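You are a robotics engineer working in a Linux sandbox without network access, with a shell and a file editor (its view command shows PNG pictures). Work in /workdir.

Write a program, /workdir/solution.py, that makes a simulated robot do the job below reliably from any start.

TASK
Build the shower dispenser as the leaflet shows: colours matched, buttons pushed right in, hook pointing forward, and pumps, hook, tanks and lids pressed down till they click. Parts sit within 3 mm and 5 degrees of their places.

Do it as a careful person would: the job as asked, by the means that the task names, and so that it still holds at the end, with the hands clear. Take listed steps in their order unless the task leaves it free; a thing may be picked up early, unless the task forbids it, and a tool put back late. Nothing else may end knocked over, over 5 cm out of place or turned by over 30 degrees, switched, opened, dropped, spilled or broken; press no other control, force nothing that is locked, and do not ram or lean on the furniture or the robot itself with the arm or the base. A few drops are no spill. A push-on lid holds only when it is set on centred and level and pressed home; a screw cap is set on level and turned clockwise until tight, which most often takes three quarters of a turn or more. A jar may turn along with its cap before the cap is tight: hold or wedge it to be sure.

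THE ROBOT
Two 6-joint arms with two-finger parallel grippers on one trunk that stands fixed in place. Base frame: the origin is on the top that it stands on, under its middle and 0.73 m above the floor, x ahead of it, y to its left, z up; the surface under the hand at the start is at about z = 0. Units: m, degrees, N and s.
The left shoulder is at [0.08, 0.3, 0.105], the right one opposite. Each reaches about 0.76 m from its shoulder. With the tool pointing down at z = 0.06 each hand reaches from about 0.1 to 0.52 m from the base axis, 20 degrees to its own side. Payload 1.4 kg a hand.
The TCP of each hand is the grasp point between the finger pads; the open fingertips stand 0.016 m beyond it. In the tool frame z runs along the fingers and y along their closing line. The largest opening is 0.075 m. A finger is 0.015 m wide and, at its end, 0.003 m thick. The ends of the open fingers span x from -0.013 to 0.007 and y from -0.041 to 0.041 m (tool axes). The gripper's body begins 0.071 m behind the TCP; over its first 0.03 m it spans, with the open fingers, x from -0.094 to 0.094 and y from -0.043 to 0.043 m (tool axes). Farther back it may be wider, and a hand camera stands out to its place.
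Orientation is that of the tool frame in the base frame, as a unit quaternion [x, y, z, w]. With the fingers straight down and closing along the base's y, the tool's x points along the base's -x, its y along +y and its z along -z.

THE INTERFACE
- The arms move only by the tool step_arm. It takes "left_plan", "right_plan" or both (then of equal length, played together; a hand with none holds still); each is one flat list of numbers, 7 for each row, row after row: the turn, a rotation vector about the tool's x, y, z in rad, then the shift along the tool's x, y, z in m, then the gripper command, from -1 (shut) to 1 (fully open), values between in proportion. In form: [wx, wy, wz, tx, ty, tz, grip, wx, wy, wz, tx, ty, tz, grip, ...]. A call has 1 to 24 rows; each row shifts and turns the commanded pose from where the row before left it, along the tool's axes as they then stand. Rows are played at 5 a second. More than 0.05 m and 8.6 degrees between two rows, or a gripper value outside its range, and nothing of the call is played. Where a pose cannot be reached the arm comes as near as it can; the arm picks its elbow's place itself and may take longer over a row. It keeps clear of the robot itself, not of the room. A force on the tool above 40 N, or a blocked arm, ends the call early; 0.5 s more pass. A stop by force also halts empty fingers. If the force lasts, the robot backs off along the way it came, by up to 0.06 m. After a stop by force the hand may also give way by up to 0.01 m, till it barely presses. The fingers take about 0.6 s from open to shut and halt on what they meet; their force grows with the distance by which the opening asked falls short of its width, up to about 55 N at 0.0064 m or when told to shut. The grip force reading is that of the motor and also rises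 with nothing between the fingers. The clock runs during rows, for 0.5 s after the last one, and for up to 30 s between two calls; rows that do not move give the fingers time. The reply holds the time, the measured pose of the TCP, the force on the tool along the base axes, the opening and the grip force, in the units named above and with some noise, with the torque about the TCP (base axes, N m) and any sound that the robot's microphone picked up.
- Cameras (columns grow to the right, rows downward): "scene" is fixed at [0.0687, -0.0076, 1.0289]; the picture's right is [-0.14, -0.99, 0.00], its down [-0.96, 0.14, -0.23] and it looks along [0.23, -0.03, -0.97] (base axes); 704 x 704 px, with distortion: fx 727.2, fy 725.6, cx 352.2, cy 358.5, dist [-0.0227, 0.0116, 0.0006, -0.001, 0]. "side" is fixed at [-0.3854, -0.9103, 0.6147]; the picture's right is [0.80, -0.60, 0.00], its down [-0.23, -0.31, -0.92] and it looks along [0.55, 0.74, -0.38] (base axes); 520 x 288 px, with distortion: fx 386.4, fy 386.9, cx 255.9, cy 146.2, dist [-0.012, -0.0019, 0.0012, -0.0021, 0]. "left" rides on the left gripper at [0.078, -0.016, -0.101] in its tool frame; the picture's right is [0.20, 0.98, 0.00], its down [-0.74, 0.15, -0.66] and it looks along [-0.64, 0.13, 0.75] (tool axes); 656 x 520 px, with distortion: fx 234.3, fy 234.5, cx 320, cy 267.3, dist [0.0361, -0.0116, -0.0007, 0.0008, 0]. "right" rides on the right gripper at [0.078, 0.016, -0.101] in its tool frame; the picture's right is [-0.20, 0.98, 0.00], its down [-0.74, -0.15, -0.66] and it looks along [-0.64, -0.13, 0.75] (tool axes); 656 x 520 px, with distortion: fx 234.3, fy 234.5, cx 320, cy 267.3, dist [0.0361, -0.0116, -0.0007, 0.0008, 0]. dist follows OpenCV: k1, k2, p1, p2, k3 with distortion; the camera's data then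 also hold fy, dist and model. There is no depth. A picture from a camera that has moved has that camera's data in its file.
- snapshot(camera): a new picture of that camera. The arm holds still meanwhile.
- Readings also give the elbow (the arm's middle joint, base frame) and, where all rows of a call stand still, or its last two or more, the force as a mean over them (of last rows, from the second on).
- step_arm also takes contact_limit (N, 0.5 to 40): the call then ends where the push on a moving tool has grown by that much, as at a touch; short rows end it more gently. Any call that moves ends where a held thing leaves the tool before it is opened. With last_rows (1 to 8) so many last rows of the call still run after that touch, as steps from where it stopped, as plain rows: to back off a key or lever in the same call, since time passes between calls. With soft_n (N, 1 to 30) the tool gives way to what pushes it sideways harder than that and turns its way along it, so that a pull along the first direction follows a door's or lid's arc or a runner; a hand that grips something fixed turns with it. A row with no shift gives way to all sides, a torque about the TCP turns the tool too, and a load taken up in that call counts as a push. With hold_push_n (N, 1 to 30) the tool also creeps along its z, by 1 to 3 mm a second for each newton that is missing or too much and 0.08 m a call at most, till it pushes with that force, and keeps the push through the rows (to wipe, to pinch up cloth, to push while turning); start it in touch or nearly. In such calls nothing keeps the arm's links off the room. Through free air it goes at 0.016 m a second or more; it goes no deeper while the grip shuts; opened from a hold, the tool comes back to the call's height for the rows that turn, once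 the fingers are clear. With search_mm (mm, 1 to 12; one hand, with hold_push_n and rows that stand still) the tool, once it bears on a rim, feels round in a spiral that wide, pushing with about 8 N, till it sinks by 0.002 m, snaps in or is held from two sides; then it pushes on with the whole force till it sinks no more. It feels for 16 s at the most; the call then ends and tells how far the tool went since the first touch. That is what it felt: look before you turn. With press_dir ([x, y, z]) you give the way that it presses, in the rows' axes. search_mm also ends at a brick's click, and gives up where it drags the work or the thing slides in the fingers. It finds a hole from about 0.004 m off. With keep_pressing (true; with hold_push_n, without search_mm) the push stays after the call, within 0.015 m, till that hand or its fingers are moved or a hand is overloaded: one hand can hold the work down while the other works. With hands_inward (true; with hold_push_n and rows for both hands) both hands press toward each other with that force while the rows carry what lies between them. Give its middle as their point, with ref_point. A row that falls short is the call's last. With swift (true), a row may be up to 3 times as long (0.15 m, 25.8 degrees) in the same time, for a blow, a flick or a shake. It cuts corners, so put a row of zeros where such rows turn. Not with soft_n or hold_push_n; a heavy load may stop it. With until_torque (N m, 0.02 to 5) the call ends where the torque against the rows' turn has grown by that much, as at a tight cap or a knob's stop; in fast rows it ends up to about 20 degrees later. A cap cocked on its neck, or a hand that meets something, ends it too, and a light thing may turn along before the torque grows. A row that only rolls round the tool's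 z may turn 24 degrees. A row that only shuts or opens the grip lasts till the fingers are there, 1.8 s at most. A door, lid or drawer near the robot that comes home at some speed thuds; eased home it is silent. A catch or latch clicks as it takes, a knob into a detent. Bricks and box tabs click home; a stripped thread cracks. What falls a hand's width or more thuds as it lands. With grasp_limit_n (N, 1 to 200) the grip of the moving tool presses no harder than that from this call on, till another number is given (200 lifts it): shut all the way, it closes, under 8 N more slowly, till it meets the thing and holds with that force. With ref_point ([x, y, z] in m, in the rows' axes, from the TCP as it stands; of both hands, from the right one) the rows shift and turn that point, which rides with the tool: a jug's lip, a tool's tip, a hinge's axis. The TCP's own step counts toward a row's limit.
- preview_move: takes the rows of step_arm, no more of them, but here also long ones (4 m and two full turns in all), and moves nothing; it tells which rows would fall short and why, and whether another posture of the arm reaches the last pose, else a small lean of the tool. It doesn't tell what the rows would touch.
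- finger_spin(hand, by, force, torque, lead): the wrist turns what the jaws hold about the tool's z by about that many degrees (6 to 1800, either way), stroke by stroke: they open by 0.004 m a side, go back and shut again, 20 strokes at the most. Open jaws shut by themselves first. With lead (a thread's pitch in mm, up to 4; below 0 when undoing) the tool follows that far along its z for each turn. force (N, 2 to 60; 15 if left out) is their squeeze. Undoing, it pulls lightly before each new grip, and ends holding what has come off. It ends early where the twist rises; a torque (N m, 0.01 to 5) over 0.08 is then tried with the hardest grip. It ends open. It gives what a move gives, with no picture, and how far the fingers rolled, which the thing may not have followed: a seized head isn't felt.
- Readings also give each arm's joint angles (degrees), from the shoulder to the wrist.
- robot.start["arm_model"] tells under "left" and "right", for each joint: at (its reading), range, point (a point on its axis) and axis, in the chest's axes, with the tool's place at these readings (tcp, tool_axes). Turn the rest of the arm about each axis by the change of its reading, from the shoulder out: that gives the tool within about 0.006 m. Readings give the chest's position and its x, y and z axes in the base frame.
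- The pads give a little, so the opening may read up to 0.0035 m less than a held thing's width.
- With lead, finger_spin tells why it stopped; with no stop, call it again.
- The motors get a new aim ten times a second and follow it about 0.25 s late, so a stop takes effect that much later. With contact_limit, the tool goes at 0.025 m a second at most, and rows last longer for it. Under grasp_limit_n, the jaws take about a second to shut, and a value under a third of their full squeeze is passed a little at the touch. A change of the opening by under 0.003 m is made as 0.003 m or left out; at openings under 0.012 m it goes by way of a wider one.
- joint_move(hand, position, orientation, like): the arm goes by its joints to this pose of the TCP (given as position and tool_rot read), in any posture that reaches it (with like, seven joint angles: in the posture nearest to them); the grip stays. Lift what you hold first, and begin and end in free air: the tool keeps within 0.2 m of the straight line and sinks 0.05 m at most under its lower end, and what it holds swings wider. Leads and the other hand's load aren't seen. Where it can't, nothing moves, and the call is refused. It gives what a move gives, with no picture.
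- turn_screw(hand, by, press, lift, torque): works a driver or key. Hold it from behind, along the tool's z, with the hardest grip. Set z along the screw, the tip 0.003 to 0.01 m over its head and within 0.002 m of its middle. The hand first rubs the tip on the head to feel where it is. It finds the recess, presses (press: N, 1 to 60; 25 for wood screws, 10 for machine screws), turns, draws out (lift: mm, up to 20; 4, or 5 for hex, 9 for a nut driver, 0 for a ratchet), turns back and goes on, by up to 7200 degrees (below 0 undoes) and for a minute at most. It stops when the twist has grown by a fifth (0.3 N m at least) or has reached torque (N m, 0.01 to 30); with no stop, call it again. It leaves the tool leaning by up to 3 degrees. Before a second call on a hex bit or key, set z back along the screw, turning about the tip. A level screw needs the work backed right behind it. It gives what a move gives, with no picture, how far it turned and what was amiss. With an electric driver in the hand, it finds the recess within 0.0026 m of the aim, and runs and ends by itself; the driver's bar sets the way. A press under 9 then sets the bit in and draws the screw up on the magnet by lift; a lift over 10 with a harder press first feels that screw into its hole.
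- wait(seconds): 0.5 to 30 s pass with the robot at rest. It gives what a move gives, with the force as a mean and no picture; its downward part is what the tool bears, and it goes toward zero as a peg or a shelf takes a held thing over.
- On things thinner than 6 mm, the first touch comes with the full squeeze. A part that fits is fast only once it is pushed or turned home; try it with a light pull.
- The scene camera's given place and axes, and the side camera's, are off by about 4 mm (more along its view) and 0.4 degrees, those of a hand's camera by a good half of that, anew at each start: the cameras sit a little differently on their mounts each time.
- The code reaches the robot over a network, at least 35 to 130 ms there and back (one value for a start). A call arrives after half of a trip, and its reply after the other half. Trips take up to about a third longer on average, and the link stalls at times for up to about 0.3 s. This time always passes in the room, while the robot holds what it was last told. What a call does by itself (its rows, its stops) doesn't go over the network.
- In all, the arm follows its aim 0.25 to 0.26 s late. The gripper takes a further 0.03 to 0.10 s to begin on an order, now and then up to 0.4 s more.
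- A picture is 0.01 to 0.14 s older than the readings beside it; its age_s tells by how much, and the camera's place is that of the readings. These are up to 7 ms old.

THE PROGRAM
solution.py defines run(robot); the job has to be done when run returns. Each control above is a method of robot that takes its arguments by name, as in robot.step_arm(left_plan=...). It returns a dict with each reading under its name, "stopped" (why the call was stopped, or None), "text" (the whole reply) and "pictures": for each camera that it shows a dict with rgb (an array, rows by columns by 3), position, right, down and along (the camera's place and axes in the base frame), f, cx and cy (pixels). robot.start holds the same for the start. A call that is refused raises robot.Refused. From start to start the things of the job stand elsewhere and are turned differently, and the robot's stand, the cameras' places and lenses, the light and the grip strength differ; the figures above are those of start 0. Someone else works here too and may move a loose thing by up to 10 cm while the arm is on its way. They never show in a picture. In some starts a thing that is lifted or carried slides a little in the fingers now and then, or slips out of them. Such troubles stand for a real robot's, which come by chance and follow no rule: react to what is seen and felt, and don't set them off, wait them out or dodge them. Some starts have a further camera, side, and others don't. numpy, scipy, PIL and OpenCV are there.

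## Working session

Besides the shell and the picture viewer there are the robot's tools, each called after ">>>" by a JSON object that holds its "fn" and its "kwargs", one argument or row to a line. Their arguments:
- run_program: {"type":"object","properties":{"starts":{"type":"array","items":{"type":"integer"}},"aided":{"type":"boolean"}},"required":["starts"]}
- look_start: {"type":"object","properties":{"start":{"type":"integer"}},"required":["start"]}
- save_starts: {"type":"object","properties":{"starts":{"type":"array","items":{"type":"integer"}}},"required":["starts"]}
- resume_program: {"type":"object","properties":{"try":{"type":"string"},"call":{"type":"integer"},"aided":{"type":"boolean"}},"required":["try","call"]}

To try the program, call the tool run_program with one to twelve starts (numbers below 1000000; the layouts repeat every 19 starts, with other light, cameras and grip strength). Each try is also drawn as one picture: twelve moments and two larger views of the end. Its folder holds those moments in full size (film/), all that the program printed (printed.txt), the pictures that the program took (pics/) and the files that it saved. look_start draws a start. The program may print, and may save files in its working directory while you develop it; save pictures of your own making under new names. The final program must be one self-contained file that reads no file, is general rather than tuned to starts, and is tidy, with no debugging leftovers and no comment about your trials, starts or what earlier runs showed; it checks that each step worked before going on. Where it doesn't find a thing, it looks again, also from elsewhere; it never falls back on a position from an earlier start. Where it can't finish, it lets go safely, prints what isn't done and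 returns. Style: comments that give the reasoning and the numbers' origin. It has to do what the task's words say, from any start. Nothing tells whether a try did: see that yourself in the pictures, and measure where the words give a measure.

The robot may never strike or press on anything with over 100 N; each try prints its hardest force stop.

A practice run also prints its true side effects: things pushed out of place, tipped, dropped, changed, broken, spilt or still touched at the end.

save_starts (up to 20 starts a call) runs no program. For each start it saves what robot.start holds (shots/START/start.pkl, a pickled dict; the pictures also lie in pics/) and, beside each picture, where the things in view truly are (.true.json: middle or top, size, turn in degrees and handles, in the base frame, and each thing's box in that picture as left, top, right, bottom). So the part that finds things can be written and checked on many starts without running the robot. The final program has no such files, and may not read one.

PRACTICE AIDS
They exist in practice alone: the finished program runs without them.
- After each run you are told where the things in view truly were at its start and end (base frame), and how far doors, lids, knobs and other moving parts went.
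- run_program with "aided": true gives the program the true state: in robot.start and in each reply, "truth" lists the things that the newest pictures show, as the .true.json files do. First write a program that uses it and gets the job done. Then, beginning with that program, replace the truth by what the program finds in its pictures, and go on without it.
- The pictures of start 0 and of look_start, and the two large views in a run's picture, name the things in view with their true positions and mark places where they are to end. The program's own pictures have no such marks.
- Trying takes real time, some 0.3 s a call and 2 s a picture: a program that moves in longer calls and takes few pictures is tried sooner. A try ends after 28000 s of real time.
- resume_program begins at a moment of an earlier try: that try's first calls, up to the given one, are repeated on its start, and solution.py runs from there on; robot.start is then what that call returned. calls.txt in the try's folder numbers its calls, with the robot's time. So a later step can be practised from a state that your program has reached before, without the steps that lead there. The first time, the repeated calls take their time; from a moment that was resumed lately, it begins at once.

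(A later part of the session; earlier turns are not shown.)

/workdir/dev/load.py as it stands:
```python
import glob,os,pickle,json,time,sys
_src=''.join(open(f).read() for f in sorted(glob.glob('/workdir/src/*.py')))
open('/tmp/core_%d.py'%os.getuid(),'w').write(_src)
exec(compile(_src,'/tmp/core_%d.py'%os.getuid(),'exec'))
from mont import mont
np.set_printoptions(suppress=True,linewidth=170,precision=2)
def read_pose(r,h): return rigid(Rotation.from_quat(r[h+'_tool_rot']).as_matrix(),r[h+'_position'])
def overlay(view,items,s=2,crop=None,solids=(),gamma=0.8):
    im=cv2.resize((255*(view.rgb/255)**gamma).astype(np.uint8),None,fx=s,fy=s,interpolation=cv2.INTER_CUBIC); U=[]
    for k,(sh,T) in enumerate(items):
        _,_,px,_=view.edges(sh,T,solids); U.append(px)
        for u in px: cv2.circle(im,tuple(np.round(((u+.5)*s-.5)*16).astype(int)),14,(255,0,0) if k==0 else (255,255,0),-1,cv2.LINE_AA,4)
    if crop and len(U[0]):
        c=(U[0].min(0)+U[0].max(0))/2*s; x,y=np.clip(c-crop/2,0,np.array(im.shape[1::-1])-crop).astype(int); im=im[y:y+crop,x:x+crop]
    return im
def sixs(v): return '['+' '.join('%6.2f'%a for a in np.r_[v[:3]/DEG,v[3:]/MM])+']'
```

View /workdir/v/b.png

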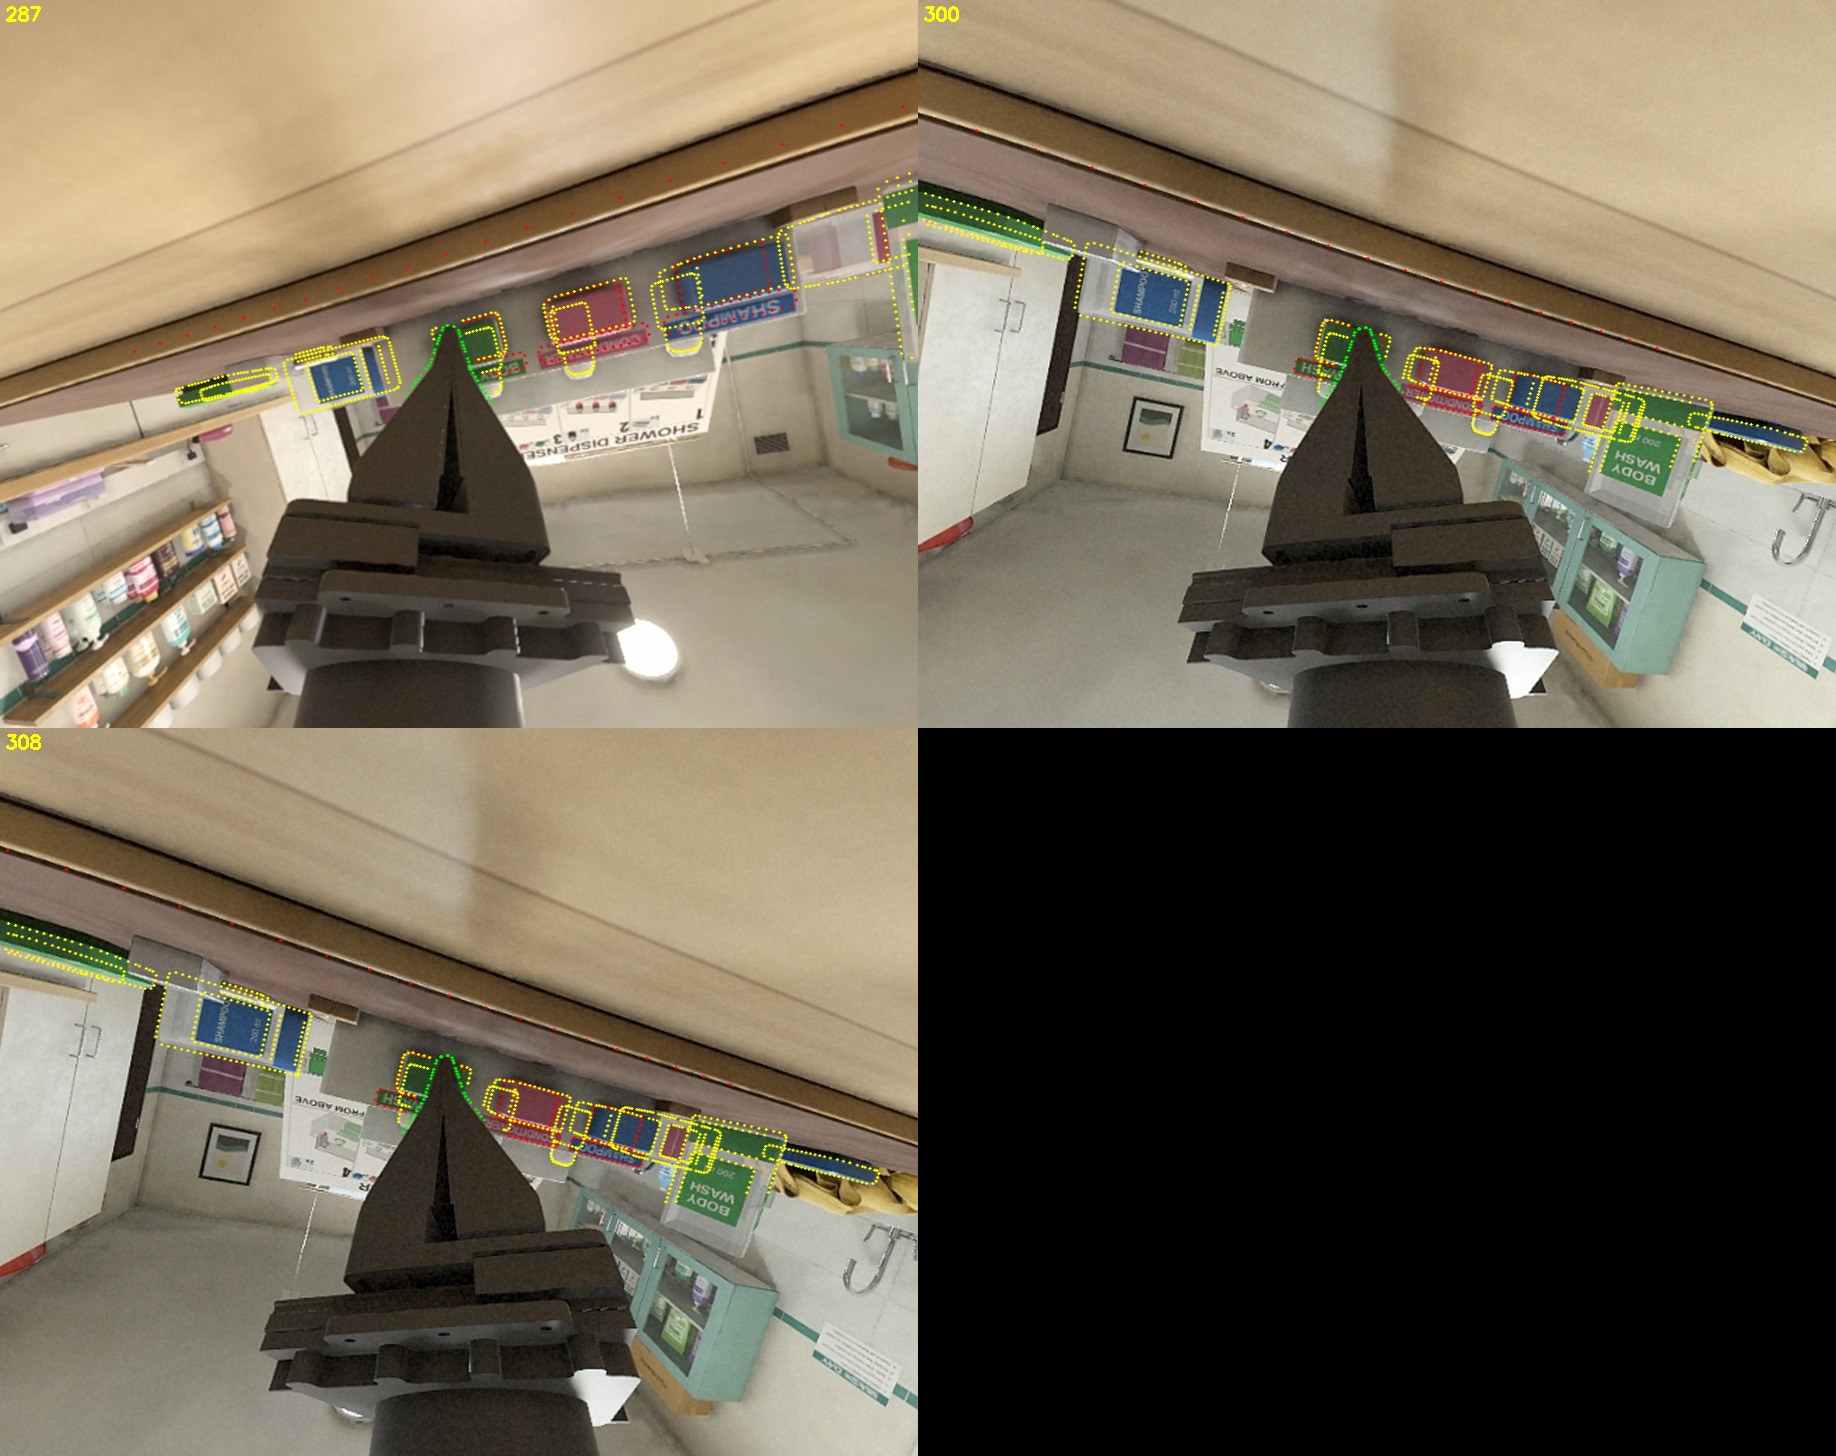

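View /workdir/v/a.png

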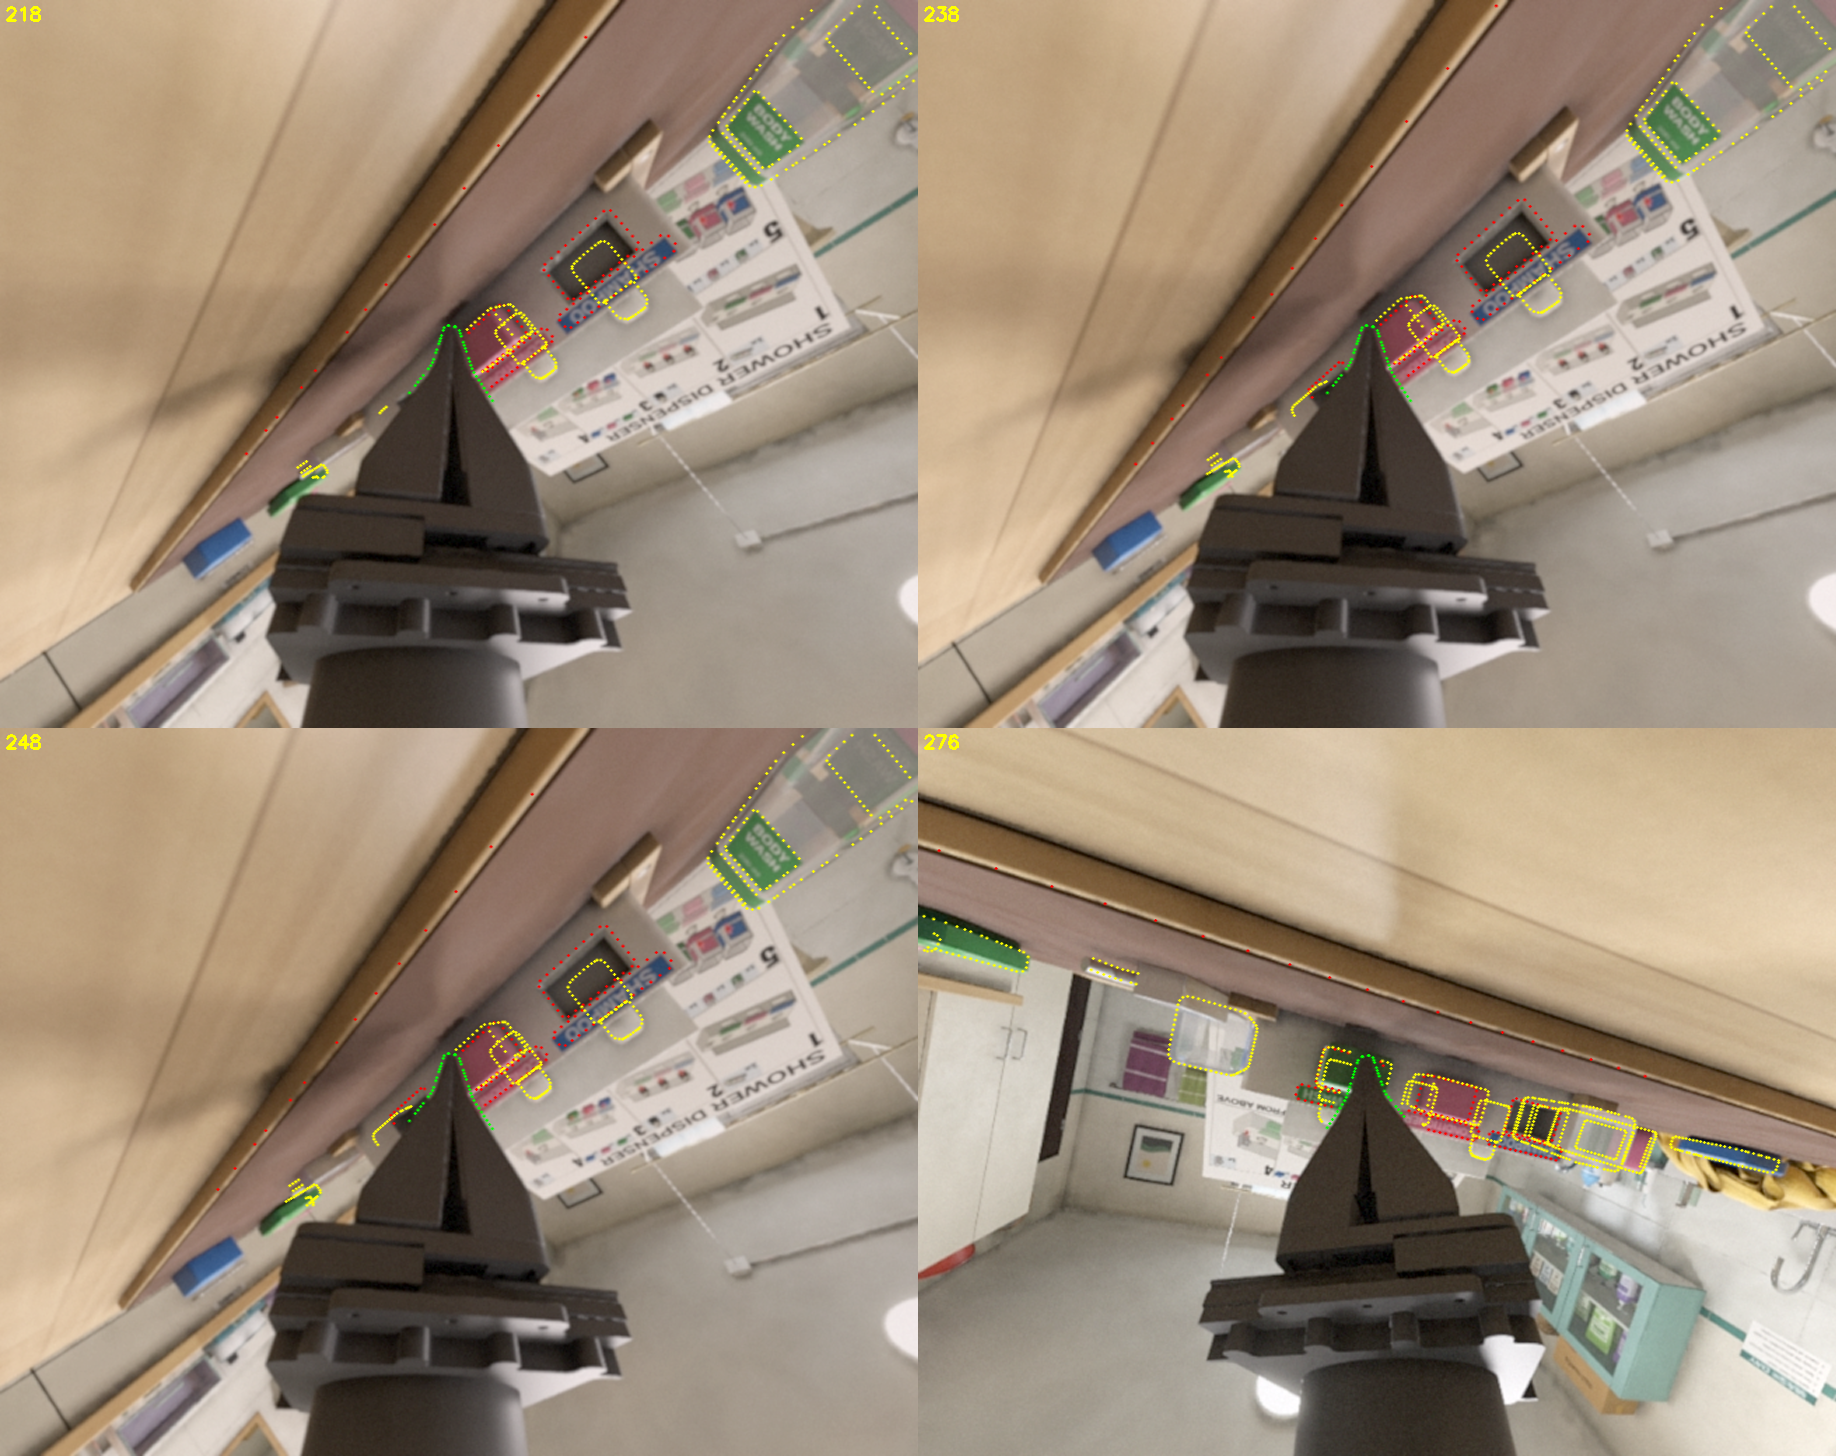

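```bash
cd /workdir/dev; grep -E "hand 0\.[0-4]" ../runs/020_start31/trace.txt | cut -c1-120; python3 looks.py ../runs/020_start31 $(grep -E "hand 0\.[0-2]" ../runs/020_start31/trace.txt | awk '{print $1}' | head -4) 2>&1 | cut -c1-150
```

```text
 349  846.7   hand 0.46/22 [ 0.11  0.76 -0.16 -0.79 -0.02 -0.80] gap 23.1
 352  856.1   hand 0.37/52 [-0.32  0.62  0.26 -0.09 -0.10  0.01] gap 23.1
 355  861.5   hand 0.44/52 [-0.56  1.38  0.69  0.29 -0.05 -0.50] gap 23.1
 358  865.4   hand 0.45/52 [-0.23  0.39  0.30  0.39 -0.02 -0.62] gap 23.1
 381  921.0   hand 0.26/50 [ 0.00  0.00  0.00  0.00 -0.00 -0.00] gap 53.2
 425 1028.2   hand 0.40/65 [ 0.10 -0.81  0.09  0.33 -0.03  0.12] gap 53.4
 429 1035.5   hand 0.40/65 [ 0.07 -0.13  0.02  0.20 -0.05 -0.17] gap 53.4
 484 1172.3   hand 0.24/23 [ 0.00  0.00  0.00 -0.00 -0.00 -0.00] gap 53.4
 486 1175.9   hand 0.29/26 [ 0.00  0.00  0.00 -0.00 -0.00 -0.00] gap 53.4
 490 1182.3   hand 0.11/16 [ 0.00  0.00  0.00 -0.00 -0.00 -0.00] gap 53.4
 381    0.0   reg left True 0.92/40 x2 [-0.00 -0.00 -0.00  0.15  0.03 -0.02] 0.1s
 381    0.0   hand 0.26/50 [ 0.00  0.00  0.00  0.00 -0.00 -0.00] gap 53.2
 381    0.0     true [112. 161.  93.] tilt 89 yaw -36.0, est-true [-0.1 -0.4  0.1]
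 484    0.0   reg right True 0.73/148 x2 [ 0.10  0.01 -0.02  0.89 -0.31 -1.58] 0.1s
 484    0.0   hand 0.24/23 [ 0.00  0.00  0.00 -0.00 -0.00 -0.00] gap 53.4
 484    0.0     true [  7.   9. 126.] tilt 0 yaw -90.0, est-true [1.  1.3 0.7]
 486    0.0   reg right True 0.68/148 x2 [ 0.03  0.01 -0.20 -0.88  0.07  0.19] 0.1s
 486    0.0   hand 0.33/25 [ 0.00  0.00  0.00 -0.00 -0.00 -0.00] gap 53.4
 486    0.0     true [  7.  13. 128.] tilt 1 yaw -90.0, est-true [0.7 1.1 1.2]
 490    0.0   reg right True 0.70/145 x2 [-0.07  0.10 -0.28 -0.69  0.15  0.01] 0.1s
 490    0.0   hand 0.11/16 [ 0.00  0.00  0.00 -0.00 -0.00 -0.00] gap 53.4
 490    0.0     true [  7.  13. 111.] tilt 1 yaw -90.0, est-true [0.7 0.9 1. ]
```

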